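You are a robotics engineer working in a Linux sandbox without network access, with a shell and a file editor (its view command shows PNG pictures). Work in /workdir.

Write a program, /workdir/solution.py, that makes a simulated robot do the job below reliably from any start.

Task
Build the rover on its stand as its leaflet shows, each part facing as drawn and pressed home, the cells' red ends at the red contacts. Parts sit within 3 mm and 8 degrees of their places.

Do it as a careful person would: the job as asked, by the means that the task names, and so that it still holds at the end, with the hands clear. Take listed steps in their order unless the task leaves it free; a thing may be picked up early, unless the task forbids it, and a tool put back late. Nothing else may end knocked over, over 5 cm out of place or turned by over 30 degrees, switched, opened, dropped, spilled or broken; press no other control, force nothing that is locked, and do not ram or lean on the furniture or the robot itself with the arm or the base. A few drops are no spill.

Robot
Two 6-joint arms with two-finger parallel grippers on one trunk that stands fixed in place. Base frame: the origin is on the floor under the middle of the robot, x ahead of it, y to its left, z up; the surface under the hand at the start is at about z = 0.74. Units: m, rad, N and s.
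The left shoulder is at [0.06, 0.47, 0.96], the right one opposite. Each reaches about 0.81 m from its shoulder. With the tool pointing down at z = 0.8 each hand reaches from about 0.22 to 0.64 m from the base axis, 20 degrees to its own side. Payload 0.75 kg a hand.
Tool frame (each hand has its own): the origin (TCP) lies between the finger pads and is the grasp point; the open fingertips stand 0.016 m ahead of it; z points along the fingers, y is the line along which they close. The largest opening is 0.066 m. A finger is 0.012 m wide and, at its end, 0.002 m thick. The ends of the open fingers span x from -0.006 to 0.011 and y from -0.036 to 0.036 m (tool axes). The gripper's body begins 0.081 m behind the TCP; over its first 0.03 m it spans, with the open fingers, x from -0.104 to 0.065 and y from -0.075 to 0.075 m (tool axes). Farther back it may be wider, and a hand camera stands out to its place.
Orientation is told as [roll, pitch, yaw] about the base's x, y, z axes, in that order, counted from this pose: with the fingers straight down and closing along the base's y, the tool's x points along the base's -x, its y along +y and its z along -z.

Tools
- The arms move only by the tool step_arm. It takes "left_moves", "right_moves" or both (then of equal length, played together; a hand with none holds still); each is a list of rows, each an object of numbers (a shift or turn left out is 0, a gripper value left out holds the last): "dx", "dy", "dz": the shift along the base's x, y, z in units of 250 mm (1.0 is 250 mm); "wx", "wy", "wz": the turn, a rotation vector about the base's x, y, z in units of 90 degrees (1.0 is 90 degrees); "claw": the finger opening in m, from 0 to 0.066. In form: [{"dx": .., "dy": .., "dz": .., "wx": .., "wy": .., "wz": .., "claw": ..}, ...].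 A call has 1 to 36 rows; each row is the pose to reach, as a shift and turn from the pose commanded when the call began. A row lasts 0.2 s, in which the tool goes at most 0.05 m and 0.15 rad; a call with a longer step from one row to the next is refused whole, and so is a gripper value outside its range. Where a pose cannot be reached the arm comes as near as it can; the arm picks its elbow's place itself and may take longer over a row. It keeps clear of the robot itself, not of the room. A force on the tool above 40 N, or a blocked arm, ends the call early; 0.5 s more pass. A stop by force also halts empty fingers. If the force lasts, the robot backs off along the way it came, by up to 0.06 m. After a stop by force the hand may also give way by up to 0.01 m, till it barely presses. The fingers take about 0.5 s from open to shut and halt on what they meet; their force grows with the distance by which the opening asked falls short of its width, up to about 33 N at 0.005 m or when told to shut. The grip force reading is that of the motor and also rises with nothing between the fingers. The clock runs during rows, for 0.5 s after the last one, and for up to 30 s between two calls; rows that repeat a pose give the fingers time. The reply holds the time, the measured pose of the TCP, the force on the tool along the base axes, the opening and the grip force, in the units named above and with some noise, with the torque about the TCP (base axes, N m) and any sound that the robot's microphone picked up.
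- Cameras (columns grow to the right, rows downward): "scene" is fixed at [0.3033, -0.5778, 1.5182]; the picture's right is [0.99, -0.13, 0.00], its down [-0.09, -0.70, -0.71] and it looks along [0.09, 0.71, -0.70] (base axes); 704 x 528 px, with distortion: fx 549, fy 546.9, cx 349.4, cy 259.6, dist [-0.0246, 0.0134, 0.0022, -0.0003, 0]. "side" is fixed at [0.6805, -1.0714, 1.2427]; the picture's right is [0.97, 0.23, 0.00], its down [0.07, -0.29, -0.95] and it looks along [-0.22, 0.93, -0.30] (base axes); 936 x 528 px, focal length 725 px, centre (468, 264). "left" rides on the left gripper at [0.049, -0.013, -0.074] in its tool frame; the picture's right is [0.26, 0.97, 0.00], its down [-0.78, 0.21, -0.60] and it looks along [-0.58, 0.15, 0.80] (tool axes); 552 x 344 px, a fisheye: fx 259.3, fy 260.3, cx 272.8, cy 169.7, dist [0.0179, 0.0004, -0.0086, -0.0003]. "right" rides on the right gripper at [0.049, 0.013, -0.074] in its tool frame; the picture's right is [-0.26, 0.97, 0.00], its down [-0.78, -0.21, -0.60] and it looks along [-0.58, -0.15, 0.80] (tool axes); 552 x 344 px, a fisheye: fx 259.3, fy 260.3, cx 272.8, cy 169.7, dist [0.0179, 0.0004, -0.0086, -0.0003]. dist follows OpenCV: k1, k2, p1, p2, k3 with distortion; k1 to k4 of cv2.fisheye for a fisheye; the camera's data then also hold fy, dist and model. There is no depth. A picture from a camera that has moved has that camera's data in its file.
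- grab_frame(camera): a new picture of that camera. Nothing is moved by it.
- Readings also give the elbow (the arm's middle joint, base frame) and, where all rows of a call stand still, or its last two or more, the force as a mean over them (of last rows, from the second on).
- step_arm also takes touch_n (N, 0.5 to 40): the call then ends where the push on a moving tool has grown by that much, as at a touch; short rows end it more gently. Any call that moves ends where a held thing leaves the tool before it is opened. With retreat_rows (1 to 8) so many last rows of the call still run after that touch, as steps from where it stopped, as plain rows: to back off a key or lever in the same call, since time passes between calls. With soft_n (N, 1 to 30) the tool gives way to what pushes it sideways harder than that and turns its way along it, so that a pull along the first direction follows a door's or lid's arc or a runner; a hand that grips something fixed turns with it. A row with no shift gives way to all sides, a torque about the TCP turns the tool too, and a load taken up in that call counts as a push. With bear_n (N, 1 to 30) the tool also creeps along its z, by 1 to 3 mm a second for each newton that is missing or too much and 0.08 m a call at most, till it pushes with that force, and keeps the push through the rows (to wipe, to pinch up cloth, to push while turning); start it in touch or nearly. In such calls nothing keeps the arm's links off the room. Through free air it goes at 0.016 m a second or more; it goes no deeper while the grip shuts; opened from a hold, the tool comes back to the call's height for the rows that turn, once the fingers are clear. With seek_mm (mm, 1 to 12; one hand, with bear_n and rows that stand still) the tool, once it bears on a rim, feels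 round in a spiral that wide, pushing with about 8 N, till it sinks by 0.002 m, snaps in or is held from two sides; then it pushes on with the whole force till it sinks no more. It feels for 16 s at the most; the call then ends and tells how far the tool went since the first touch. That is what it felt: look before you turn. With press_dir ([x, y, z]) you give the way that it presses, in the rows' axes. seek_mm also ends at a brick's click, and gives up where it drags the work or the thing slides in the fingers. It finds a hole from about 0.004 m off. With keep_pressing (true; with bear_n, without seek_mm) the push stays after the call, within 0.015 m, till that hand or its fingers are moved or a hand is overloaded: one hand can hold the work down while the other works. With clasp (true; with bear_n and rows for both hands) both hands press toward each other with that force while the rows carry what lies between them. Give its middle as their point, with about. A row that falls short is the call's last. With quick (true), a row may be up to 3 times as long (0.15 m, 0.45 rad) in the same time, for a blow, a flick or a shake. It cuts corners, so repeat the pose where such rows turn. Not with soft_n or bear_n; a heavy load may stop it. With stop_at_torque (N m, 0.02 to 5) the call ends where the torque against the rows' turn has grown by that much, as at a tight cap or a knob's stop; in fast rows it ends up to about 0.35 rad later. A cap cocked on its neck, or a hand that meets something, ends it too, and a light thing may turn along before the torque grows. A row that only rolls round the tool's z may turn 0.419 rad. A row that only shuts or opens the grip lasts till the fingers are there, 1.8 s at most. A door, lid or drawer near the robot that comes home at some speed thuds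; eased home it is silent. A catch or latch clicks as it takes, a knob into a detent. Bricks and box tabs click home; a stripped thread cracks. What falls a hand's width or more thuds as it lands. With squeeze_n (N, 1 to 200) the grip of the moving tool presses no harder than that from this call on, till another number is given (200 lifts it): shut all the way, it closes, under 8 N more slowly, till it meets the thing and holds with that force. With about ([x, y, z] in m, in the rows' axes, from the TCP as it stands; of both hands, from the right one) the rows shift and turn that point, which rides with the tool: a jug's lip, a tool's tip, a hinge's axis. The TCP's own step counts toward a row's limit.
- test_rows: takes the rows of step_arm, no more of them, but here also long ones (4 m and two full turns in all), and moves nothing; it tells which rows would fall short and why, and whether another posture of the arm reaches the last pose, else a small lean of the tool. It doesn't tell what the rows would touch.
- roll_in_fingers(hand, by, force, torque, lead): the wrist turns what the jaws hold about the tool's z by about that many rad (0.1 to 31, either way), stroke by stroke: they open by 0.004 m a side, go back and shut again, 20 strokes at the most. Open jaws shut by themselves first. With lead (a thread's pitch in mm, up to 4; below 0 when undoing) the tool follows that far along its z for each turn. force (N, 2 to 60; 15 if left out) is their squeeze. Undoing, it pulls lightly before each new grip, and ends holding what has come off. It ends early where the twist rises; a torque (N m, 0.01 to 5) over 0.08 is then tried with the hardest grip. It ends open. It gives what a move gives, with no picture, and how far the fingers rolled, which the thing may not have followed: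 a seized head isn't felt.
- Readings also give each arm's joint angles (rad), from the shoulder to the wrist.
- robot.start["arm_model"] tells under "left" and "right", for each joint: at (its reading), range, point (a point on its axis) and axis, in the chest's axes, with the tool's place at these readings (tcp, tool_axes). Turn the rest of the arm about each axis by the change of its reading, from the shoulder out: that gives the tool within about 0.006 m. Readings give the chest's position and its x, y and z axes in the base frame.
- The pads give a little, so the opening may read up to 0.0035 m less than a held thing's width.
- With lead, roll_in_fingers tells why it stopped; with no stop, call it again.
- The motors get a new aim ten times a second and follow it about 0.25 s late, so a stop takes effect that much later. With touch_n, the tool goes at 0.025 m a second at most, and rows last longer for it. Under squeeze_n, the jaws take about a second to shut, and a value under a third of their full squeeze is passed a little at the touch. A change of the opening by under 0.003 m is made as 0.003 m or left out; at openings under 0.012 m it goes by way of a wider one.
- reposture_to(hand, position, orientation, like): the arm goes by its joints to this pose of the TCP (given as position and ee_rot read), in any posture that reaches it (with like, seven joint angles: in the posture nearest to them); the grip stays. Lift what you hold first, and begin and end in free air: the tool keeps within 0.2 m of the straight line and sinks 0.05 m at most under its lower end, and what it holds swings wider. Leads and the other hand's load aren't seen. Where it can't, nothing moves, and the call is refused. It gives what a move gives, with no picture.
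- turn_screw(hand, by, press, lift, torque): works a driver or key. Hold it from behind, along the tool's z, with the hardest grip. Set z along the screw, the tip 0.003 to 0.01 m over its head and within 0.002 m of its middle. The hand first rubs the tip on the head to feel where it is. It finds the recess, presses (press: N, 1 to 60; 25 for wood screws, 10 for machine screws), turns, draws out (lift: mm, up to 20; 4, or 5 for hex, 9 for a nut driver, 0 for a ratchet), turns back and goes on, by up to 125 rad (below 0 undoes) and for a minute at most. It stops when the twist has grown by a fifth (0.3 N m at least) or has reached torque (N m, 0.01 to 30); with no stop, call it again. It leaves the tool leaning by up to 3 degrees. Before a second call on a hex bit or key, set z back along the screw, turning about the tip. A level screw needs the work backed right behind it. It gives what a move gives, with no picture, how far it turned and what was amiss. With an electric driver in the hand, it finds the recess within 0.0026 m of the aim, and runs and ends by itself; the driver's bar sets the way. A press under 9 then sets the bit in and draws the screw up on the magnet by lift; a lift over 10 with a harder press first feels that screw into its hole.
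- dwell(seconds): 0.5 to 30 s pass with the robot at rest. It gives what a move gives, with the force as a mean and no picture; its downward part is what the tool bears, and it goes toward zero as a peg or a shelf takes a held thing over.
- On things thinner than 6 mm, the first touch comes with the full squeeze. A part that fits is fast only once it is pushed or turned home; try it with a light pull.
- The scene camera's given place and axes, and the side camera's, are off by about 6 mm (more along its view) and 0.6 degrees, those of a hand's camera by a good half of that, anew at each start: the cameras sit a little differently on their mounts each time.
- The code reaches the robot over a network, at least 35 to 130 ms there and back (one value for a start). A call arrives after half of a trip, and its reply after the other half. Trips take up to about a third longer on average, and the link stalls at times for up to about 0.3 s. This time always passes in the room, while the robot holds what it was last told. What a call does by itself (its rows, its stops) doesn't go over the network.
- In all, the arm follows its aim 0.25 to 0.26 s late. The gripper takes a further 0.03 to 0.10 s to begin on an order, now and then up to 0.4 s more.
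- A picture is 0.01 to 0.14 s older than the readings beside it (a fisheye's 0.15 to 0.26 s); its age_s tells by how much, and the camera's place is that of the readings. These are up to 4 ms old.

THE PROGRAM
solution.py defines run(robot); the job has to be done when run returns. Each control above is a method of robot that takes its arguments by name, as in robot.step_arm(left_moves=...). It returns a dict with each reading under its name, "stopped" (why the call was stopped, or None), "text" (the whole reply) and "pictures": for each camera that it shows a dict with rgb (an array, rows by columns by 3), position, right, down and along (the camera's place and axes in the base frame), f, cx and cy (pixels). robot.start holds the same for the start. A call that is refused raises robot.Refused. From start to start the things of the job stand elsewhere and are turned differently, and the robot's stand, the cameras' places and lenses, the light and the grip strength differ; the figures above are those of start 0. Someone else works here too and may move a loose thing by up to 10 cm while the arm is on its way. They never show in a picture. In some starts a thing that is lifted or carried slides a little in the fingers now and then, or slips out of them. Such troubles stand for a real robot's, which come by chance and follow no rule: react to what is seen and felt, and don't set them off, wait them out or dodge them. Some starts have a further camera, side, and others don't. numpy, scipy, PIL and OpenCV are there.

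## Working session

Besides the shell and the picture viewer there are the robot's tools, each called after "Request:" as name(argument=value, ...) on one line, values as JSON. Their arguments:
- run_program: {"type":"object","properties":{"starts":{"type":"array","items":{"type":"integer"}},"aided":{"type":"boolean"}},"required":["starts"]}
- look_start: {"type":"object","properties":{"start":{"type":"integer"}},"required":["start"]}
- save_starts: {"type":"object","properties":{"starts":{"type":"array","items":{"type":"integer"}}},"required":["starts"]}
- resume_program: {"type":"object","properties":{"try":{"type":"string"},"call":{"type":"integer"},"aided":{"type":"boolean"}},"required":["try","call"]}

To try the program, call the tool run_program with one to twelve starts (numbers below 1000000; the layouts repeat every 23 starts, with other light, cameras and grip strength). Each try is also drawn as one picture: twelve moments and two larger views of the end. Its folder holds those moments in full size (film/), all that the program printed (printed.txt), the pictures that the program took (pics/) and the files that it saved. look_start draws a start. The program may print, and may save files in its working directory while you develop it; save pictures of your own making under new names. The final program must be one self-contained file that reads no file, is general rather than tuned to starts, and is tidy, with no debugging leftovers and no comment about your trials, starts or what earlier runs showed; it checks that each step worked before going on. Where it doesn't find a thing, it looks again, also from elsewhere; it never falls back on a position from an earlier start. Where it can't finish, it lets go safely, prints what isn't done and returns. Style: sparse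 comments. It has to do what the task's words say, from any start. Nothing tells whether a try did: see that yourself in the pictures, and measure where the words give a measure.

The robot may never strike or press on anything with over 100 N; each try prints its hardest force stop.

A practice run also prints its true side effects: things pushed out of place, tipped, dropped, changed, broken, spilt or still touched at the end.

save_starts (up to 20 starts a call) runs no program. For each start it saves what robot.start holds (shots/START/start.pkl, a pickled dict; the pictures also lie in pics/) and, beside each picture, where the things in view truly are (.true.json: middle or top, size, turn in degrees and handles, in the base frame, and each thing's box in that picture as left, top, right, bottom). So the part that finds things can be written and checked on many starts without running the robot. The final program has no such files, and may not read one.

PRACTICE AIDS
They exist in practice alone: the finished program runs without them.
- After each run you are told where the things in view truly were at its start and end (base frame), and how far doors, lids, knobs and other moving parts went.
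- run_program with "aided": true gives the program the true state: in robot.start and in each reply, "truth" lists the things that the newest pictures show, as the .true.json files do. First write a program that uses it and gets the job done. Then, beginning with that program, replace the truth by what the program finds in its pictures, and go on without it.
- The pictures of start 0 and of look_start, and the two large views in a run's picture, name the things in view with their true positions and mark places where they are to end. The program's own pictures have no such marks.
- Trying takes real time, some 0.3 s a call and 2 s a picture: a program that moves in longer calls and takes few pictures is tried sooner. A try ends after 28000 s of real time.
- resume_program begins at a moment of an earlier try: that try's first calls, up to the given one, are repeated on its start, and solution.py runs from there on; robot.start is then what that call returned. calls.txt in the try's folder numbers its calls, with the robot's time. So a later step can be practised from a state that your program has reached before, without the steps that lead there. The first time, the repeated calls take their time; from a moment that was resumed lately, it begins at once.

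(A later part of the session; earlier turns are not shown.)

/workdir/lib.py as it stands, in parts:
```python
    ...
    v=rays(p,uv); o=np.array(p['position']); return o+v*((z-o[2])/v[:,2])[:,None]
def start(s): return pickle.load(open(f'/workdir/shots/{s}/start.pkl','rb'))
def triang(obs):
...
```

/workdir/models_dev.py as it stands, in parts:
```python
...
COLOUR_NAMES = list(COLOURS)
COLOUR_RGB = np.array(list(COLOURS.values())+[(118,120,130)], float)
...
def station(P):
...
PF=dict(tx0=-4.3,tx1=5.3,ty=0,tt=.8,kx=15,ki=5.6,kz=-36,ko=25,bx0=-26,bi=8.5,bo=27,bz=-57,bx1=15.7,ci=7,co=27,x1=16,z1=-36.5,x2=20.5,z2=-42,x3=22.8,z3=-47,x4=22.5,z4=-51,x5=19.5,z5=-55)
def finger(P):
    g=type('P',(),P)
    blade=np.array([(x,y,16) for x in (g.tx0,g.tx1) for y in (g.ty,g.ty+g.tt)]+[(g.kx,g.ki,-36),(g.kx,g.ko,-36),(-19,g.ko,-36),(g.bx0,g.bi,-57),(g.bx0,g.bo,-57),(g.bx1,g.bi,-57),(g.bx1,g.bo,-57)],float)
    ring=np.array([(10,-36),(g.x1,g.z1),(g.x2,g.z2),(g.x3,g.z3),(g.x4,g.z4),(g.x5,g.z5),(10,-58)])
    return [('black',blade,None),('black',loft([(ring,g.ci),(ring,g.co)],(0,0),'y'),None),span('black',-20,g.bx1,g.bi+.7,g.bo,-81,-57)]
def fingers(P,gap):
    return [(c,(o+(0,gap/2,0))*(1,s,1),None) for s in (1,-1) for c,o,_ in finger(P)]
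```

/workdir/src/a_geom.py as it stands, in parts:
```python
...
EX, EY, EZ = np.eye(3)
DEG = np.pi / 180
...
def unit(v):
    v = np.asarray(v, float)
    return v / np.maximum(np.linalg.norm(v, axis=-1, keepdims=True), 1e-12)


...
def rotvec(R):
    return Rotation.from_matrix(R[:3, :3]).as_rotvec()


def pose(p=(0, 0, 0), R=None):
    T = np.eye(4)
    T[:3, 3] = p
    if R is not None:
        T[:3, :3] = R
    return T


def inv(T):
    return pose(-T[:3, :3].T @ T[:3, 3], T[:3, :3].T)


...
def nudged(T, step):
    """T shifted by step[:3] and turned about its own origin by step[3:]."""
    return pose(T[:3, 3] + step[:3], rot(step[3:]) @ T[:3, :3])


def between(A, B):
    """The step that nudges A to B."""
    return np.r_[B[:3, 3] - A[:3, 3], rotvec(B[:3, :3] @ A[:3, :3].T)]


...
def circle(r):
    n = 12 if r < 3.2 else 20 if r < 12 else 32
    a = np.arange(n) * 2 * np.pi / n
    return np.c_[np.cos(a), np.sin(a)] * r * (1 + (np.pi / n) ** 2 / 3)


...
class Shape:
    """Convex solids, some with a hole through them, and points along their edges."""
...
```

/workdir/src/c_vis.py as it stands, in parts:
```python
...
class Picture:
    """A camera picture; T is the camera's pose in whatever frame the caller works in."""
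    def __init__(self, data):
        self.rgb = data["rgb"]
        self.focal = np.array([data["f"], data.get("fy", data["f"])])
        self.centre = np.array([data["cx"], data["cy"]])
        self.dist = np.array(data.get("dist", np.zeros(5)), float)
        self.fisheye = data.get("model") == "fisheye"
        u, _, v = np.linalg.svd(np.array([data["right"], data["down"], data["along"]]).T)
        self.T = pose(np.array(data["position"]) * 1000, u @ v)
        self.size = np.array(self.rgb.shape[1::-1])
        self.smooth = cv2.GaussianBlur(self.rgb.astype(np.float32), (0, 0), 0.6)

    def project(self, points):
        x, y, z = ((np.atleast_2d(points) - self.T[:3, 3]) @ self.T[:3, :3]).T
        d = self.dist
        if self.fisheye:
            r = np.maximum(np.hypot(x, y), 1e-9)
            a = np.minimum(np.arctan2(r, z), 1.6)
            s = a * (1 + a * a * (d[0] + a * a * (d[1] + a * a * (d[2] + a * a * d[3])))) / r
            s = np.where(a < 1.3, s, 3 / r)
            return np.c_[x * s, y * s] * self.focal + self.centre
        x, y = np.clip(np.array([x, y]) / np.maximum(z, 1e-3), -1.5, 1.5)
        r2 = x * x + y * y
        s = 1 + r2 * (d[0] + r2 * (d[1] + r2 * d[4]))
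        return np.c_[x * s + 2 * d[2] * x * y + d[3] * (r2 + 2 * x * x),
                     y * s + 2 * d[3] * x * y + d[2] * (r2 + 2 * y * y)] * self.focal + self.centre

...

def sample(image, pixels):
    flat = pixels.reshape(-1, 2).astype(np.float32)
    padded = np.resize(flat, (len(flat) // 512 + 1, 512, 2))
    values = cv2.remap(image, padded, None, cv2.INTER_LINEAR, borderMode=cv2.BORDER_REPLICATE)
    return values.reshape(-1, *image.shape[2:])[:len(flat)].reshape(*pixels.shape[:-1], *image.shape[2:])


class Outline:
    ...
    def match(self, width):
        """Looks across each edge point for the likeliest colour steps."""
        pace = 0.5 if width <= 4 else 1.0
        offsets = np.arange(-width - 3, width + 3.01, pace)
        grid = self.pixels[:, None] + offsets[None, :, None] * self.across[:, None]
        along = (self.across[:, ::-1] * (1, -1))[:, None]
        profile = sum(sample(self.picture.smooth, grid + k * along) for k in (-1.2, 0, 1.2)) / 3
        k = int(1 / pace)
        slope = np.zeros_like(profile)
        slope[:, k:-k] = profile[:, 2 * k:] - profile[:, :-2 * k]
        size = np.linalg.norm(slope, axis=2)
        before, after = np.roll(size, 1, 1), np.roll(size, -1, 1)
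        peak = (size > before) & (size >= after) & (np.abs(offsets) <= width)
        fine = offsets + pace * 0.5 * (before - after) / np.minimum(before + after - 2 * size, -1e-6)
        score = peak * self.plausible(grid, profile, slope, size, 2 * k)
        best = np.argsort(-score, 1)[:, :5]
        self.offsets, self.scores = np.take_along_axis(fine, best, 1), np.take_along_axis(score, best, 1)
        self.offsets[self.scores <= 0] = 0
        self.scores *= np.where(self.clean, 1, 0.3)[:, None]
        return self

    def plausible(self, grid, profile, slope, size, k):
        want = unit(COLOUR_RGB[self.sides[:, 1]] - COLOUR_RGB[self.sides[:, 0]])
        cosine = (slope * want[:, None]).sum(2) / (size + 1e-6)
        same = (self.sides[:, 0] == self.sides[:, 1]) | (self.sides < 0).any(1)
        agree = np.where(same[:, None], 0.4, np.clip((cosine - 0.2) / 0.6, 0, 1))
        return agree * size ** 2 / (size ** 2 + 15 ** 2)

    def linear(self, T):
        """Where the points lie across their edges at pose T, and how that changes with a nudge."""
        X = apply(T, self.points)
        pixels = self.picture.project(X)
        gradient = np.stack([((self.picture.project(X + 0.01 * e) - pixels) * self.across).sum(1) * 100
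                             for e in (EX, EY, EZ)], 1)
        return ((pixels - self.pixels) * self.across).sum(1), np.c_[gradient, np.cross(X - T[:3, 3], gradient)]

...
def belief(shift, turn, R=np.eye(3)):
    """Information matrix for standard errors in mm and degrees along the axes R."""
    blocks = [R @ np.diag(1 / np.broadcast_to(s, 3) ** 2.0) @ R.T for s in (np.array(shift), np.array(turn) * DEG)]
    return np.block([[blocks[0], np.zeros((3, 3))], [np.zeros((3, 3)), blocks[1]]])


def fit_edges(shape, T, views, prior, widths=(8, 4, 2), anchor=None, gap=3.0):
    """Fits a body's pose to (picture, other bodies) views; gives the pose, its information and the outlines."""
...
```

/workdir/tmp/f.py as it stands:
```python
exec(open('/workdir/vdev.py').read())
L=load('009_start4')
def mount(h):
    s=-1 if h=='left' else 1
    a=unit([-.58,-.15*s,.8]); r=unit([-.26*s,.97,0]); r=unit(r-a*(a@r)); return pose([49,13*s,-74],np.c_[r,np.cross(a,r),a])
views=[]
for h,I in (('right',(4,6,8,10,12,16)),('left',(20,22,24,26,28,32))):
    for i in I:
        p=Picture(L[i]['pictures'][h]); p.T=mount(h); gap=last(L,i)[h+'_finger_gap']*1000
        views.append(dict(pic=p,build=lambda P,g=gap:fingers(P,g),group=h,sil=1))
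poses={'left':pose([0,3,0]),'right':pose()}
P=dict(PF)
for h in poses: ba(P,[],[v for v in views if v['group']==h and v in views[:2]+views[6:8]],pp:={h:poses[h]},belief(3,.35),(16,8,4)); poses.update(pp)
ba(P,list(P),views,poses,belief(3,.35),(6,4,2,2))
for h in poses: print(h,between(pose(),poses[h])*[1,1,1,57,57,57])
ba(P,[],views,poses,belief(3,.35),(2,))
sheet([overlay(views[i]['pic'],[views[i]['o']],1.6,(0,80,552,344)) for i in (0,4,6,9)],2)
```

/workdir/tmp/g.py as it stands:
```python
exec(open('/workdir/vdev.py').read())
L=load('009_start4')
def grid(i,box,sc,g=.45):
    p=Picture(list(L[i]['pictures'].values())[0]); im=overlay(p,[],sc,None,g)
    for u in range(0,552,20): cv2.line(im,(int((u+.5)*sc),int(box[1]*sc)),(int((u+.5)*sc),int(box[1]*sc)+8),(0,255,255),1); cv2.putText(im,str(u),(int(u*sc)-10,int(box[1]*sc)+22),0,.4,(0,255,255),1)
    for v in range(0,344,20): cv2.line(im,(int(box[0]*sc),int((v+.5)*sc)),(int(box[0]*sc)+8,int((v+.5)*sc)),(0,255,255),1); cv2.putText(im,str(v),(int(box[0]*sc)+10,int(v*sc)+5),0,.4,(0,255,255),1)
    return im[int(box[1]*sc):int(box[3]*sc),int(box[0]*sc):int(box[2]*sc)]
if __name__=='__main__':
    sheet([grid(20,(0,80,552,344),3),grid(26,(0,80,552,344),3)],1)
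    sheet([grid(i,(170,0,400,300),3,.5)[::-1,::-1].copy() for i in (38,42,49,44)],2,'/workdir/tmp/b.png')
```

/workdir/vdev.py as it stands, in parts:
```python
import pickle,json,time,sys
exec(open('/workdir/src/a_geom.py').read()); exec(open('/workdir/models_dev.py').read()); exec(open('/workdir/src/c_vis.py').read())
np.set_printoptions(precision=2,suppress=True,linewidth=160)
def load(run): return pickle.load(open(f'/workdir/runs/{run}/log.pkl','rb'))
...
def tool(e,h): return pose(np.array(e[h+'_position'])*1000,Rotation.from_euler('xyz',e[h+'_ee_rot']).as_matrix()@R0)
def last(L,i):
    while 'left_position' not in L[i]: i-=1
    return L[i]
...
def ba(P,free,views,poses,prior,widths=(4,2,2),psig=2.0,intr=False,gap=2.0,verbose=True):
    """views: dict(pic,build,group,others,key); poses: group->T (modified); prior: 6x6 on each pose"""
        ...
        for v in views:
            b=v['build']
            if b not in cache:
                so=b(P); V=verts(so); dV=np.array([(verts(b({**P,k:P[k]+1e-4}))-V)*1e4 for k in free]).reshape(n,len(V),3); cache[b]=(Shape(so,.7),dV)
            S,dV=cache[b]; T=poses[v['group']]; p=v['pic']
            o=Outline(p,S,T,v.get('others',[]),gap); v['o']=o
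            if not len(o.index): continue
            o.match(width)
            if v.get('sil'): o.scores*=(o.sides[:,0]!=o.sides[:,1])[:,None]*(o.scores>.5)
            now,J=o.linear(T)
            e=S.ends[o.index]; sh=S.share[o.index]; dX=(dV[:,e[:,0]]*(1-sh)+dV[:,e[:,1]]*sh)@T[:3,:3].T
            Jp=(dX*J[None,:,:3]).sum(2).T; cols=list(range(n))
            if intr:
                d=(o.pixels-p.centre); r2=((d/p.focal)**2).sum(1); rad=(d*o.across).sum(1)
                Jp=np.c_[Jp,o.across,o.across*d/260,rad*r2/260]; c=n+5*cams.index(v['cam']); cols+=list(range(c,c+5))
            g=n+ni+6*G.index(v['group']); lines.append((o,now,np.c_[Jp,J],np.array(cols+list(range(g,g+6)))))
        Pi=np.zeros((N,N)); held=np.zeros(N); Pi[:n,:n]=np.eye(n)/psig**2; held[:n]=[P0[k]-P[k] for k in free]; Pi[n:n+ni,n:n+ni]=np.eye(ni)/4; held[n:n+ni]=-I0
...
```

View /workdir/tmp/a.png

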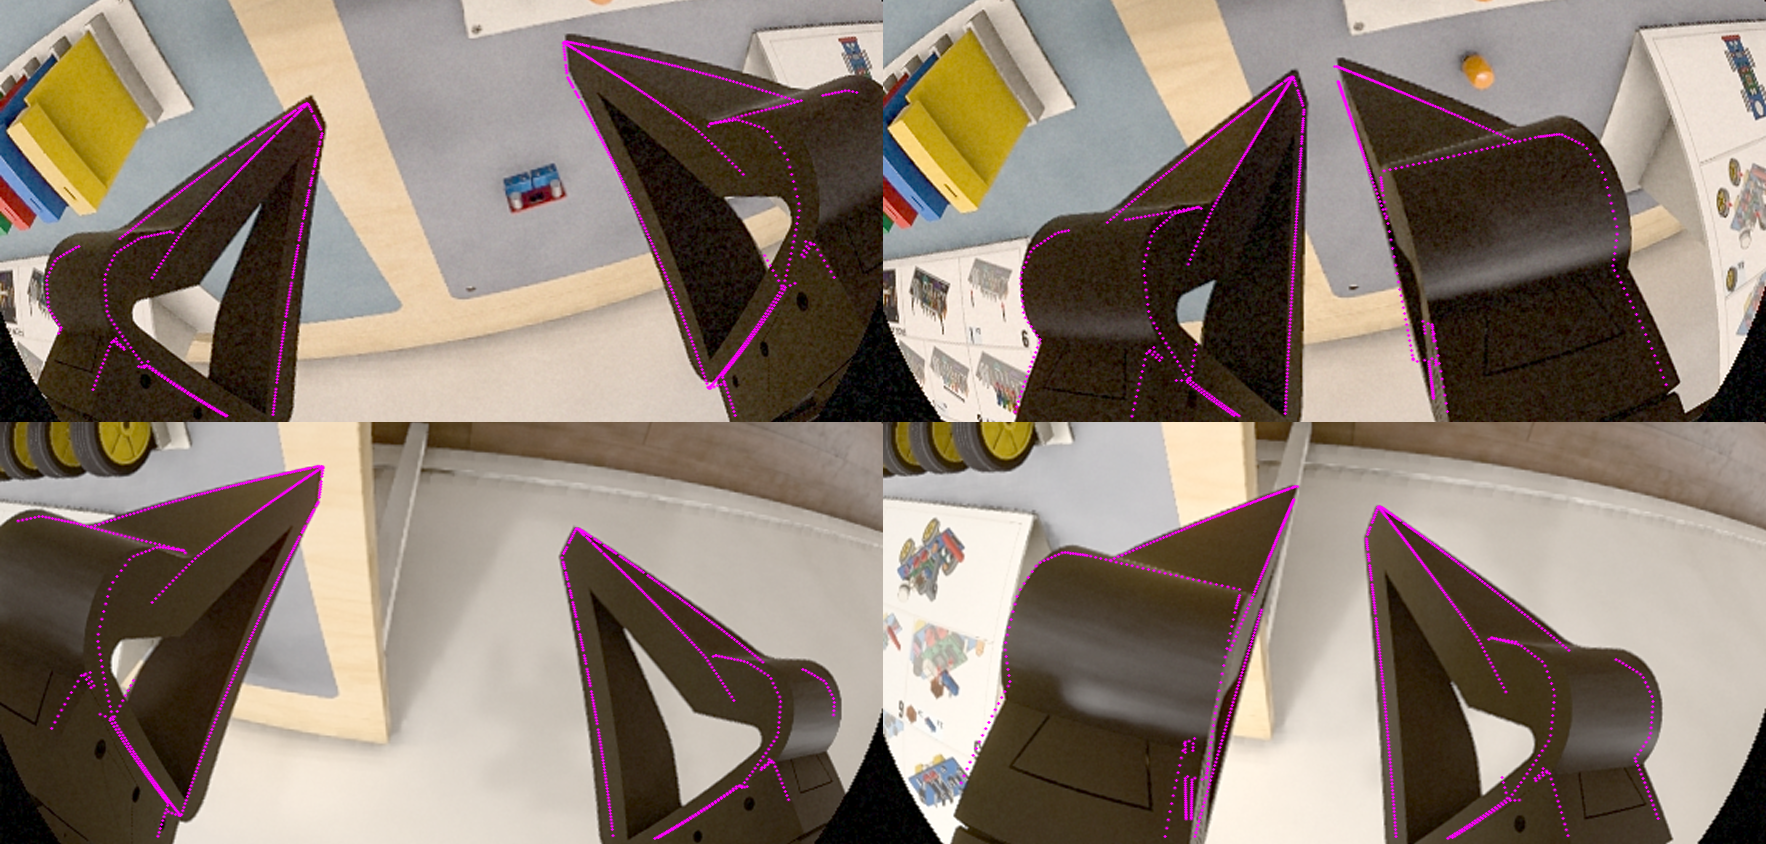

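```bash
cd /workdir && python - <<'EOF'
s=open('src/c_vis.py').read()
a=s.index('    def plausible'); b=s.index('    def linear')
s=s[:a]+'''    def plausible(self, profile, size, k):
        tones = self.picture.tones(profile)
        near, far = np.roll(tones, k, 1), np.roll(tones, -k, 1)
        a, b = self.sides.T
        fits = []
        for own, other, here in ((a, b, near), (b, a, far)):
            known = likeness(here, own)
            rival = likeness(here, other)
            fits.append(np.where((own < 0)[:, None], 0.8 - 0.7 * rival, known / np.maximum(known + 0.5 * rival * (own != other)[:, None], 0.7)))
        return fits[0] * fits[1] * np.where(a == b, 0.4, 1.5)[:, None] * size ** 2 / (size ** 2 + 12 ** 2)

'''+s[b:]
s=s.replace("self.plausible(grid, profile, slope, size, 2 * k)","self.plausible(profile, size, 2 * k)")
s=s.replace('''    def project(self''','''    def tones(self, rgb):
        """Brightness and two hue coordinates, measured against the mat."""
        x = rgb / self.grey
        mean = x.mean(-1)
        return np.stack([np.log(mean + 0.12), (x[..., 0] - x[..., 1]) / (mean + 0.25),
                         ((x[..., 0] + x[..., 1]) / 2 - x[..., 2]) / (mean + 0.25)], -1)

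    def project(self''',1)
s=s.replace("(0, 0), 0.6)\n","(0, 0), 0.6)\n        self.grey = np.array([125, 120, 125], np.float32)\n")
s=s.replace('''def sample(image''','''def likeness(tones, colours):
    """How well each row of tones suits that row's colour, from 0 to 1."""
    z = (tones - TONE_MEANS[colours][:, None]) @ TONE_SCALES[colours]
    return 1 / (1 + ((z * z).sum(-1) / 9) ** 2)


def sample(image''',1)
open('src/c_vis.py','w').write(s)
s=open('models_dev.py').read()
s=s.replace("PS=dict",'''def _tone(rgb):
    x=rgb/np.array([118,120,130.]); m=x.mean(-1); return np.stack([np.log(m+.12),(x[...,0]-x[...,1])/(m+.25),((x[...,0]+x[...,1])/2-x[...,2])/(m+.25)],-1)
TONE_MEANS=_tone(COLOUR_RGB); TONE_SCALES=[]
for _m in TONE_MEANS:
    _C=np.diag([.35**2,.1**2,.12**2]); _C[1:,1:]+=np.outer(_m[1:],_m[1:])*.25**2; TONE_SCALES.append(np.linalg.cholesky(np.linalg.inv(_C)))
TONE_SCALES=np.array(TONE_SCALES)
import os
if os.path.exists('/workdir/tones.pkl'):
    for _k,(_m,_C) in pickle.load(open('/workdir/tones.pkl','rb')).items(): TONE_MEANS[COLOUR_NAMES.index(_k)]=_m; TONE_SCALES[COLOUR_NAMES.index(_k)]=np.linalg.cholesky(np.linalg.inv(_C))
PS=dict''',1)
open('models_dev.py','w').write(s)
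EOF
sed -i 's/(o.scores>.5)/(o.scores>.3)/' vdev.py; python tmp/f.py
```

```text
w 0.17 rms 0.66 []

weak: []
w 0.19 rms 0.64 []

weak: []
w 0.31 rms 0.30 []
tx0=-2.34,tx1=7.52,ty=-0.08,tt=2.01,kx=18.07,ki=6.67,kz=-36.00,ko=24.88,bx0=-28.35,bi=7.31,bo=27.13,bz=-57.00,bx1=18.30,ci=7.65,co=26.31,x1=16.00,z1=-36.50,x2=19.35,z2=-43.04,x3=26.70,z3=-45.89,x4=22.50,z4=-51.00,x5=26.34,z5=-55.06
weak: ['tx0', 'tx1', 'ki', 'kz', 'bz', 'x1', 'z1', 'x2', 'z2', 'x4', 'z4']
left [-2.64  2.99  0.79  0.71 -0.43 -0.05]
right [-1.59  1.05  2.05 -0.04  0.59  0.16]
w 0.31 rms 0.30 []

weak: []
```

View /workdir/tmp/a.png

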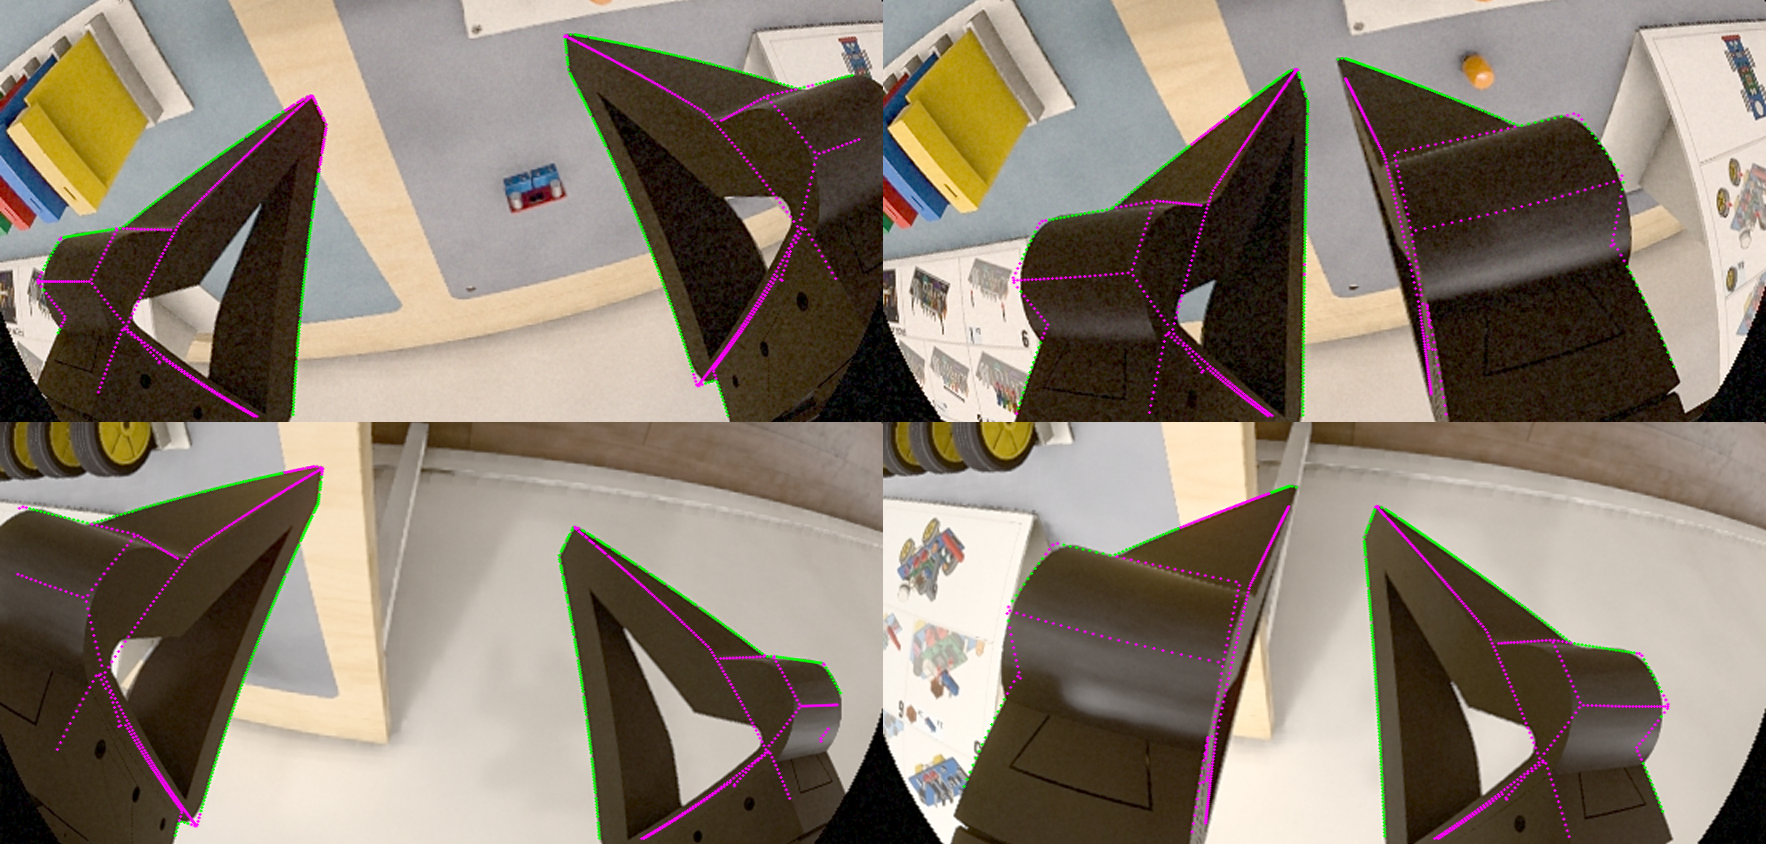

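```bash
cd /workdir && python - <<'EOF'
s=open('models_dev.py').read()
a=s.index('PF=dict'); b=s.index('def finger(')
s=s[:a]+"PF=dict(tx0=-2.3,tx1=7.5,ty=0,tt=2,kx=18,ki=6.2,ko=24.9,bx0=-28.3,bi=7.8,bo=27.1,bx1=18.3,ci=7.6,co=26.5,cx=17,cz=-48,cr=9,cs=10)\n"+s[b:]
s=s.replace("np.array([(10,-36),(g.x1,g.z1),(g.x2,g.z2),(g.x3,g.z3),(g.x4,g.z4),(g.x5,g.z5),(10,-58)])","circle(10)/10*(g.cr,g.cs)+(g.cx,g.cz)")
open('models_dev.py','w').write(s)
EOF
cat > tmp/f2.py <<'EOF'
s=open('/workdir/tmp/f.py').read(); exec(s[:s.index("poses={")])
poses={'left':pose([-2.6,3,.8]),'right':pose([-1.6,1,2])}; P=dict(PF)
b66=lambda P:fingers(P,66)
for s in range(26):
    if s==4: continue
    d=pickle.load(open(f'shots/{s}/start.pkl','rb'))
    for h in('left','right'):
        p=Picture(d['pictures'][h]); p.T=mount(h); v=dict(pic=p,build=b66,group=(s,h),sil=1); views.append(v); pp={(s,h):pose()}
        ba(P,[],[v],pp,belief(3,.35),(30,16,8,4),verbose=False,gap=4); poses.update(pp)
for k in range(2):
    ba(P,list(P),views,poses,belief(6,.5),(6,3,2),gap=3)
    D=np.array([between(pose(),poses[h])*[1,1,1,57,57,57] for h in poses]); print(np.median(D,0),D.mean(0),D.std(0))
print(np.c_[D[::2],D[1::2]])
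print(np.array([v['o'].weights.mean() for v in views]))
EOF
python tmp/f2.py
```

```text
w 0.30 rms 0.31 []
tx0=-3.01,tx1=6.73,ty=-0.07,tt=2.17,kx=17.76,ki=6.20,ko=24.89,bx0=-28.53,bi=7.33,bo=27.13,bx1=18.20,ci=8.97,co=26.62,cx=16.73,cz=-49.28,cr=9.64,cs=9.70
weak: ['ki', 'ci']
[ 0.19 -0.2   1.56  0.07  0.52  0.02] [ 0.56 -0.36  1.3   0.1   0.51  0.04] [2.39 2.   3.08 0.39 0.23 0.27]
w 0.31 rms 0.29 []
tx0=-3.05,tx1=6.69,ty=-0.07,tt=2.25,kx=17.73,ki=6.20,ko=24.98,bx0=-28.50,bi=7.31,bo=27.10,bx1=18.22,ci=16.14,co=26.57,cx=16.82,cz=-49.23,cr=9.55,cs=9.71
weak: ['ki', 'ci']
[ 0.23 -0.2   1.59  0.06  0.56  0.04] [ 0.58 -0.36  1.28  0.1   0.53  0.05] [2.39 2.   3.08 0.38 0.23 0.27]
[[-2.    2.97  0.78  0.71  0.04 -0.1  -1.01  1.07  2.16 -0.04  1.05  0.2 ]
 [-0.78 -3.88  5.4   0.53  0.35 -0.25  1.23 -3.84  1.44 -0.19  0.64  0.15]
 [-1.56 -1.33 -1.94  0.5   0.54  0.37 -0.96  0.45  0.83 -0.27  0.68 -0.25]
 [ 3.38  1.06 -1.95  0.56  0.64 -0.07  3.    0.07  1.23 -0.09  0.46 -0.01]
 [-0.39  0.76  2.15 -0.    0.39  0.42 -1.74 -0.73 -0.72 -0.22  0.33 -0.29]
 [-1.2   0.05  5.81  0.14 -0.01  0.09  3.97  1.08 -1.54  0.16  0.65 -0.1 ]
 [ 3.65 -0.7  -3.11  0.33  0.63  0.16 -0.67 -1.98  3.14 -0.16  0.53 -0.16]
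 [ 1.37 -0.08 -2.41  0.17  0.3   0.12 -0.83 -4.71 -1.48 -0.29  0.24  0.08]
 [ 1.4  -3.91  6.75  0.47  0.78 -0.3   2.51  2.99 -2.02  0.18  0.81  0.38]
 [ 5.37  0.54 -6.16  0.71  0.62 -0.35 -4.7   0.12  4.89 -0.22  0.72 -0.24]
 [-0.41  2.65  3.75  0.38  0.63  0.63  1.79  3.26  6.39 -0.16  0.83 -0.05]
 [-0.72  0.16  4.23  0.15  0.5   0.22  2.92 -3.09 -2.2  -0.47  0.65 -0.11]
 [ 2.84  3.26 -3.4   0.26  0.63  0.41  1.47 -1.45  6.17 -0.26 -0.01  0.14]
 [ 2.65  0.68  3.31  0.77  0.83  0.59  0.75  2.84  3.23 -0.2   0.56 -0.12]
 [-1.77 -0.59  3.3  -0.11  0.18  0.11  0.31 -2.28  0.48  0.04  0.58  0.08]
 [ 1.88  1.68 -1.66  0.42  0.19 -0.04  0.73  1.77  1.52 -0.37  0.42 -0.3 ]
 [-1.8  -0.99  1.75  0.35  0.52 -0.11  5.57  1.5  -4.3  -0.25  0.54 -0.43]
 [ 0.14 -0.16  2.67  0.68  0.27  0.92 -0.5  -4.    4.69 -0.19  1.04 -0.09]
 [ 3.7  -0.24  2.37  0.4   0.61  0.11  1.26  1.88 -2.87 -0.6   0.7  -0.36]
 [-0.49 -0.9   3.98  0.46  0.57  0.08 -1.54 -2.33  4.18 -0.04  0.61  0.27]
 [ 1.33  1.02  3.18  0.38  0.43 -0.14  3.31 -0.1  -1.45 -0.06  0.63 -0.11]
 [-0.04 -1.96  0.36  0.39  0.53  0.11  7.03  1.14 -1.18 -0.52  0.65  0.54]
 [-2.84 -2.34  1.07  0.77  0.16 -0.02 -0.79 -1.72  1.67 -0.2   0.59  0.18]
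 [-3.01 -0.99  4.76  0.56  0.54  0.19  0.77 -2.38  0.72 -0.3   0.55  0.07]
 [-0.66 -2.19  3.39  0.08  0.17  0.06  0.89 -0.36 -3.55 -0.33  0.48  0.03]
 [-0.93 -1.49  3.57  0.6   0.61 -0.06 -3.74 -1.1   3.2  -0.5   0.72 -0.11]]
[0.29 0.31 0.31 0.34 0.3  0.31 0.32 0.31 0.33 0.29 0.31 0.32 0.32 0.31 0.32 0.31 0.33 0.29 0.32 0.32 0.31 0.32 0.31 0.29 0.32 0.32 0.27 0.24 0.35 0.31 0.32
 0.3  0.31 0.29 0.34 0.3  0.3  0.31 0.33 0.3  0.33 0.3  0.33 0.33 0.33 0.31 0.32 0.3  0.29 0.31 0.27 0.29 0.31 0.32 0.33 0.29 0.32 0.31 0.32 0.33 0.3  0.26]
```

```bash
cd /workdir && python - <<'EOF'
s=open('models_dev.py').read()
a=s.index('PF=dict'); b=s.index('def finger(')
s=s[:a]+"PF=dict(tx0=-3.05,tx1=6.7,ty=-.05,tt=2.2,kx=17.7,ki=6.2,ko=25,bx0=-28.5,bi=7.3,bo=27.1,bx1=18.2,ci=7.5,co=26.6,cx=16.8,cz=-49.2,cr=9.55,cs=9.7)\n"+s[b:]
open('models_dev.py','w').write(s)
EOF
cat > tmp/m.py <<'EOF'
exec(open('/workdir/vdev.py').read())
np.set_printoptions(precision=4)
for h in('left','right'):
    Ts=[]
    for r in ('007_start4','008_start6','008_start8','008_start19'):
        L=load(r); T=[inv(tool(last(L,i),h))@Picture(e['pictures'][h]).T for i,e in enumerate(L) if h in e['pictures']]; Ts+=T
        print(h,r,np.mean(T,0)[:3,3],np.std(T,0)[:3,3])
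    M=np.mean(Ts,0); print(M, rotvec(M))
d=pickle.load(open('shots/3/start.pkl','rb')); print(d['arm_model']['right']); print({k:v for k,v in d['pictures']['right'].items() if k!='rgb'})
EOF
python tmp/m.py
```

```text
left 007_start4 [ 48.6772 -13.3983 -73.8344] [0.661  0.4185 0.2763]
left 008_start6 [ 48.5477 -12.6815 -73.7629] [0.5636 0.75   0.3582]
left 008_start8 [ 49.1834 -12.9973 -73.7066] [0.41   0.6388 0.1754]
left 008_start19 [ 48.4574 -12.992  -73.6633] [0.5598 0.7356 0.2968]
[[  0.2558  -0.7758  -0.5768  48.7044]
 [  0.9667   0.2053   0.1526 -13.0667]
 [  0.      -0.5966   0.8025 -73.7519]
 [  0.       0.       0.       1.    ]] [-0.5437 -0.4186  1.2644]
right 007_start4 [ 48.8214  12.7941 -73.8493] [0.3207 0.5104 0.2187]
right 008_start6 [ 48.5228  12.7893 -73.6541] [0.3423 0.4252 0.2307]
right 008_start8 [ 48.6302  13.0065 -73.5689] [0.3772 0.2534 0.2641]
right 008_start19 [ 48.7444  12.6659 -73.6196] [0.5209 0.4361 0.3257]
[[ -0.2561  -0.7757  -0.5768  48.69  ]
 [  0.9666  -0.2056  -0.1528  12.8141]
 [ -0.0001  -0.5967   0.8025 -73.6873]
 [  0.       0.       0.       1.    ]] [-0.4483 -0.5824  1.7593]
{'at': [1.05732, 0.27925, 0.0, 1.18787, 0.0007, 1.69122, 1.05191], 'range': [[-3.05433, 3.05433], [-1.81514, 1.22173], [0.0, 0.0], [0.03491, 3.10669], [-3.05433, 3.05433], [-1.8326, 2.19911], [-3.05433, 3.05433]], 'point': [[0.06, -0.47, -0.048], [0.06, -0.47, 0.0], [0.06, -0.47, 0.0], [0.1287, -0.3481, 0.272], [0.2264, -0.1748, 0.2926], [0.2753, -0.0882, 0.303], [0.2744, -0.0897, 0.1983]], 'axis': [[0.0, 0.0, 1.0], [-0.8711, 0.4911, 0.0], [0.0, 0.0, 0.0], [-0.8711, 0.4911, 0.0], [0.4885, 0.8664, 0.1034], [-0.8711, 0.4911, 0.0006], [-0.0088, -0.0143, -0.9999]], 'slides': [False, False, False, False, False, False, False], 'tcp': [0.2736, -0.091, 0.1033], 'tool_axes':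 [[-1.0, -0.0048, 0.0081], [-0.0049, 0.9999, -0.0142], [-0.008, -0.0143, -0.9999]]}
{'position': array([ 0.2252, -0.0774,  1.1372]), 'right': array([ 0.2526,  0.9674, -0.016 ]), 'down': array([ 0.7807, -0.194 ,  0.5941]), 'along': array([ 0.5716, -0.1626, -0.8042]), 'f': 259.3, 'cx': 272.8, 'cy': 169.7, 'fy': 260.3, 'dist': array([ 0.0179,  0.0004, -0.0086, -0.0003]), 'model': 'fisheye', 'age_s': 0.195}
```

```bash
cd /workdir && cat > src/b_kin.py <<'EOF'
# ---------------------------------------------------------------- kinematics

UPPER_ARM, FOREARM, HAND_LENGTH = np.array([59.6, 0, 300.0]), 300.0, 199.7
JOINT_RANGE = np.array([(-3.05, 3.05), (-1.81, 1.22), (0.04, 3.1), (-3.05, 3.05), (-1.83, 2.2), (-3.05, 3.05)])
TOOL_DOWN = np.diag([-1.0, 1, -1])


def about(axis, angle):
    """Rotation matrices about a coordinate axis, for any array of angles."""
    i, j = (axis + 1) % 3, (axis + 2) % 3
    R = np.zeros(np.shape(angle) + (3, 3))
    R[..., axis, axis] = 1
    R[..., i, i] = R[..., j, j] = np.cos(angle)
    R[..., j, i] = np.sin(angle)
    R[..., i, j] = -R[..., j, i]
    return R


def poses(p, R):
    T = np.zeros(np.broadcast_shapes(np.shape(p)[:-1], np.shape(R)[:-2]) + (4, 4))
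    T[..., :3, :3], T[..., :3, 3], T[..., 3, 3] = R, p, 1
    return T


class Chain:
    """One arm's six joints; side is -1 for the left arm and 1 for the right one."""

    def __init__(self, side, shoulder):
        self.side, self.shoulder = side, np.array(shoulder, float)

    def links(self, q):
        """Frames of the upper arm, forearm, wrist and tool; elbow and wrist points."""
        q = np.moveaxis(np.asarray(q, float), -1, 0)
        upper = about(2, self.side * q[0]) @ about(1, q[1])
        fore = upper @ about(1, q[2])
        wrist = fore @ about(2, self.side * q[3]) @ about(1, q[4])
        elbow = self.shoulder + upper @ UPPER_ARM
        return upper, fore, wrist, wrist @ about(2, self.side * q[5]), elbow, elbow + fore[..., 2] * FOREARM

    def forward(self, q):
        *_, R, _, wrist = self.links(q)
        return poses(wrist + R[..., 2] * HAND_LENGTH, R)

    def solve(self, T):
        """Joint angles with the elbow up, and the distance from shoulder to wrist."""
        R = T[..., :3, :3]
        w = T[..., :3, 3] - R[..., 2] * HAND_LENGTH - self.shoulder
        reach, upper = np.linalg.norm(w, axis=-1), np.linalg.norm(UPPER_ARM)
        crank = np.arctan2(UPPER_ARM[0], UPPER_ARM[2])
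        bend = np.arccos(np.clip((reach ** 2 - upper ** 2 - FOREARM ** 2) / (2 * upper * FOREARM), -1, 1))
        waist = np.arctan2(w[..., 1], w[..., 0])
        lift = (np.arctan2(np.hypot(w[..., 0], w[..., 1]), w[..., 2]) - crank
                - np.arctan2(FOREARM * np.sin(bend), upper + FOREARM * np.cos(bend)))
        M = np.swapaxes(about(2, waist) @ about(1, lift + bend + crank), -1, -2) @ R
        q = [self.side * waist, lift, bend + crank, self.side * np.arctan2(M[..., 1, 2], M[..., 0, 2]),
             np.arccos(np.clip(M[..., 2, 2], -1, 1)), self.side * np.arctan2(M[..., 2, 1], -M[..., 2, 0])]
        return np.stack(q, -1), reach

    def jacobian(self, q):
        """How the tool is nudged by each joint."""
        upper, fore, wrist, R, elbow, centre = self.links(q)
        axes = np.array([self.side * EZ, upper[:, 1], upper[:, 1], self.side * fore[:, 2], wrist[:, 1], self.side * R[:, 2]])
        levers = centre + R[:, 2] * HAND_LENGTH - np.array([self.shoulder, self.shoulder, elbow, centre, centre, centre])
        return np.c_[np.cross(axes, levers), axes].T


def nominal_mount(side):
    along, right = unit([-0.5768, -0.1527 * side, 0.8025]), unit([-0.256 * side, 0.9667, 0])
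    down = unit(np.cross(along, right))
    return pose([48.7, 12.9 * side, -73.7], np.c_[np.cross(down, along), down, along])


EOF
cat >> vdev.py <<'EOF'

exec(open('/workdir/src/b_kin.py').read())
SIDE={'left':-1,'right':1}; CH={h:Chain(s,[60,-470*s,960]) for h,s in SIDE.items()}
_F={}
def blind(gap,c='blind'):
    k=(round(gap),c)
    if k not in _F: _F[k]=Shape([(c,o,None) for _,o,_ in fingers(PF,k[0] if k[0]>0 else -2.4)],1 if c=='black' else 5)
    return _F[k]
def fit_mount(L,h,idx=None):
    idx=idx or [i for i,e in enumerate(L) if h in e['pictures']][:4]; V=[]
    for i in idx:
        p=Picture(L[i]['pictures'][h]); p.T=nominal_mount(SIDE[h]); g=last(L,i)[h+'_finger_gap']*1000; V.append(dict(pic=p,build=lambda P,g=g:fingers(P,g),group=0,sil=1))
    pp={0:pose()}; ba(dict(PF),[],V,pp,belief(3,.3),(30,16,8,4,2),verbose=False,gap=4)
    return inv(pp[0])@nominal_mount(SIDE[h])
EOF
cat > tmp/s1.py <<'EOF'
exec(open('/workdir/vdev.py').read())
L=load('007_start4'); S=Shape(station(PS)); C=pose([411.8,-71,740]); out={}
seed={'right':{67:[2.6,-10.1,6.7,.7,4.3,-7.7],29:[2.3,-1.7,6.3,2,6.9,-5],22:[6.9,-1.7,9.4,-.9,3.8,-6.1],73:[1.8,-12.5,4.4,1.1,3.8,-6.6]},'left':{}}
def est(h,done,M):
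    A=[];b=[]
    for i,(q,Tt) in done.items():
        W=np.array([1,1,1,100,100,100.]); A.append(CH[h].jacobian(q)*W[:,None]); b.append(between(CH[h].forward(q),Tt)*W)
    if not A: return np.zeros(6)
    return np.linalg.lstsq(np.vstack(A+[np.eye(6)*30]),np.concatenate(b+[np.zeros(6)]),rcond=None)[0]
for h in('right','left'):
    M=fit_mount(L,h); print(between(nominal_mount(SIDE[h]),M)); done={}
    I=[i for i,e in enumerate(L) if h in e['pictures'] and i>15]; Q={i:CH[h].solve(Picture(L[i]['pictures'][h]).T@inv(nominal_mount(SIDE[h])))[0] for i in I}
    for i,d in seed[h].items(): done[i]=(Q[i],nudged(Picture(L[i]['pictures'][h]).T,np.r_[d[:3],np.array(d[3:])*DEG])@inv(M))
    for rep in range(2):
      for i in I:
        dq=est(h,done,M); p=Picture(L[i]['pictures'][h]); Tt=CH[h].forward(Q[i]+dq); p.T=Tt@M
        T,info,os=fit_edges(S,C,[(p,[(blind(66),Tt)])],belief(10,5),(30,20,12,8,4,2) if rep==0 else (16,8,4,2),gap=4)
        w=os[0].weights.mean() if os else 0
        if w>.3: done[i]=(Q[i],C@inv(T)@Tt)
        if rep: print(h,i,'%.2f'%w,between(Tt,C@inv(T)@Tt)*[1,1,1,57,57,57],Q[i]); 
    print(h,est(h,done,M)/DEG); out[h]=(M,done)
pickle.dump(out,open('tmp/s1.pkl','wb'))
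EOF
time python tmp/s1.py
```

```text
[ 2.64 -0.85 -1.51 -0.   -0.02 -0.  ]
right 16 0.36 [0.81 0.52 0.69 1.24 0.86 0.66] [ 1.27  1.01  0.87 -0.79  1.49  2.19]
right 19 0.38 [ 2.65  0.27  0.38 -0.89 -0.21  0.29] [ 0.92  0.94  0.78 -0.1   1.59 -1.96]
right 22 0.44 [-0.15  1.86 -0.01  0.46  1.29  0.05] [0.79 0.93 0.85 0.09 1.38 1.28]
right 25 0.41 [ 1.17 -0.46  0.49 -0.7  -0.22 -0.12] [ 1.07  0.69  1.36 -0.4   1.09 -1.28]
right 27 0.35 [-0.88  0.84 -0.51 -1.05  0.88 -0.05] [ 0.79  0.55  1.63  0.21  0.65 -0.69]
right 29 0.41 [ 0.97 -0.97  0.15 -1.2   0.69 -0.15] [ 0.71  0.37  2.02  1.    0.51 -2.18]
right 32 0.41 [ 1.04  1.09  0.36  0.54  1.23 -0.18] [ 0.94  1.    0.7  -0.07  1.63  1.63]
right 35 0.36 [-1.2  -0.23  0.03 -1.11  0.96  0.2 ] [ 0.72  0.87  1.04  0.34  1.38 -0.79]
right 38 0.39 [ 0.12 -1.83 -1.29 -1.26  1.54  0.18] [ 0.71  0.3   2.28  2.2   0.32 -2.78]
right 42 0.40 [ 0.65 -0.73  1.09  0.43  1.03  0.11] [0.99 1.16 0.39 0.01 1.96 1.35]
right 44 0.41 [-1.04  1.28 -1.59 -1.06  1.03  0.29] [0.86 0.62 1.43 0.21 0.94 0.34]
right 46 0.41 [-0.56  1.24 -0.61 -1.21  0.89  0.05] [ 0.57  0.62  1.48  0.62  0.76 -1.22]
right 48 0.37 [-0.23 -0.22 -0.61  0.77  1.07  0.69] [ 0.92  0.55  1.62 -0.21  0.66  0.78]
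right 51 0.35 [ 1.86  0.92 -0.73 -0.94  0.04 -0.26] [ 0.74  0.77  1.13  0.2   1.14 -2.04]
right 53 0.39 [ 2.06  0.48 -0.2  -0.95 -0.1   0.  ] [ 0.75  1.02  0.69  0.3   1.67 -2.03]
right 56 0.37 [-0.21 -0.37  0.81 -0.38  1.37  0.23] [0.79 0.53 1.63 0.37 0.76 0.03]
right 58 0.41 [-0.45  1.74 -1.31  0.06  1.4  -0.11] [ 0.85  0.64  1.41 -0.12  0.76  1.3 ]
right 60 0.37 [ 0.9  -1.02  0.54 -0.58  1.14 -0.09] [ 1.12  0.68  1.33 -0.42  1.17  0.16]
right 62 0.41 [ 0.34  0.44 -0.36  0.3   1.3   0.13] [ 0.96  0.48  1.72 -0.14  0.6   0.95]
right 65 0.38 [-0.11  0.78 -1.02 -0.89 -0.12 -0.01] [ 0.62  1.15  0.42  0.29  1.52 -2.27]
right 67 0.39 [ 1.75 -1.51  1.48 -0.81  0.69 -0.09] [ 1.06  0.47  1.66 -0.17  0.86 -0.8 ]
right 70 0.34 [ 0.48  0.09  0.97  0.52  1.05 -0.21] [ 1.14  0.8   1.1  -0.32  1.41  1.39]
right 73 0.41 [ 1.44  0.04 -0.95 -0.9   0.39 -0.17] [ 0.85  1.07  0.53 -0.16  1.57 -1.23]
right 75 0.39 [ 1.73  0.17 -0.69 -0.65  0.01 -0.16] [ 0.82  1.07  0.54 -0.02  1.63 -1.65]
right [-1.36  0.14 -1.11  2.49  3.18  4.84]
[ 2.32 -4.   -0.91 -0.01 -0.    0.  ]
left 79 0.39 [-1.08  1.67 -0.56  0.17  0.57 -0.24] [0.96 1.08 0.54 0.21 1.53 0.4 ]
left 81 0.40 [-0.04 -0.31  0.04 -0.7   0.68 -0.17] [ 1.09  0.93  0.82 -0.18  1.21  2.11]
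left 83 0.36 [-0.05 -0.04 -0.29 -0.75  0.22 -0.19] [ 1.28  0.59  1.74 -1.25  0.55  2.17]
left 85 0.37 [ 0.69  2.48 -0.21 -0.02  0.41  0.14] [ 1.14  0.79  1.05 -0.1   1.2   0.45]
left 87 0.39 [-0.38 -0.17  0.5  -0.79  0.78 -0.14] [ 1.21  0.86  1.09 -0.71  0.98  1.87]
left 89 0.34 [-0.14  0.89 -0.09 -0.69  0.39 -0.03] [ 1.3   0.67  1.47 -0.68  0.79  1.4 ]
left 91 0.44 [-0.32  0.74 -0.38 -0.67  0.69 -0.21] [ 1.12  0.67  1.27 -0.04  0.93  1.3 ]
left 94 0.34 [-0.89 -1.36  2.91  3.59 -1.05 -0.41] [ 0.67  0.86  1.09  0.65  0.96 -1.62]
left 96 0.38 [ 1.84 -0.24 -0.53  0.72  0.15 -0.77] [ 0.8   0.67  1.47  0.71  0.76 -1.99]
left 99 0.46 [-1.19 -0.75 -1.51 -0.88  0.55 -0.48] [0.91 0.97 0.77 0.02 1.08 1.44]
left 102 0.36 [-0.07  0.22  1.46  1.51  0.48 -0.44] [ 0.85  0.51  1.82  1.09  0.51 -1.56]
left 104 0.36 [-0.07 -1.64  0.46  2.    0.33 -0.85] [ 0.55  1.04  0.8   0.83  1.34 -1.37]
left 106 0.37 [ 0.09 -0.26  1.43  1.63  0.57 -0.76] [ 0.85  0.62  1.58  0.7   0.51 -0.74]
left 109 0.41 [-0.08 -0.11 -0.45 -0.57  0.75 -0.12] [1.04 0.97 0.73 0.04 1.35 1.97]
left 112 0.37 [ 2.01 -0.83 -1.74  0.1   0.11 -1.12] [ 0.66  0.77  1.36  0.88  1.01 -2.16]
left 114 0.41 [ 2.48  0.97  0.08  0.44 -0.31 -0.28] [ 1.1   0.73  1.18 -0.1   1.08 -1.41]
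left 117 0.34 [-0.1  -0.76 -0.63 -0.38  0.49 -0.19] [ 1.1   0.69  1.44 -0.57  0.57  1.44]
left 119 0.40 [ 1.87  0.59  0.96  1.31  0.06 -0.07] [ 1.1   0.69  1.25 -0.19  0.96 -0.61]
left 121 0.37 [-0.   -0.03 -0.53 -0.57  0.38 -0.05] [ 1.26  0.62  1.59 -0.78  0.61  1.76]
left 123 0.44 [-0.1   1.85 -0.02 -0.9   0.3   0.07] [ 1.32  0.98  0.8  -0.55  1.37  1.74]
left 125 0.46 [ 0.19 -0.15 -0.55 -1.    0.54 -0.25] [ 1.2   0.68  1.47 -0.71  0.64  1.9 ]
left 127 0.35 [-0.2   0.15 -0.67 -0.44  0.51 -0.18] [ 1.18  0.61  1.54 -0.38  0.58  1.39]
left 129 0.43 [-0.89  0.82 -0.85 -0.37  0.33  0.03] [ 1.08  0.98  0.75 -0.22  1.27  1.  ]
left 132 0.39 [ 0.92 -0.49 -0.73  1.06 -0.06 -0.5 ] [ 0.81  0.88  1.    0.45  1.17 -1.68]
left [-1.01 -0.48  0.32  2.56  0.36 -3.67]
real	0m17.679s
user	0m32.712s
sys	0m0.894s
```

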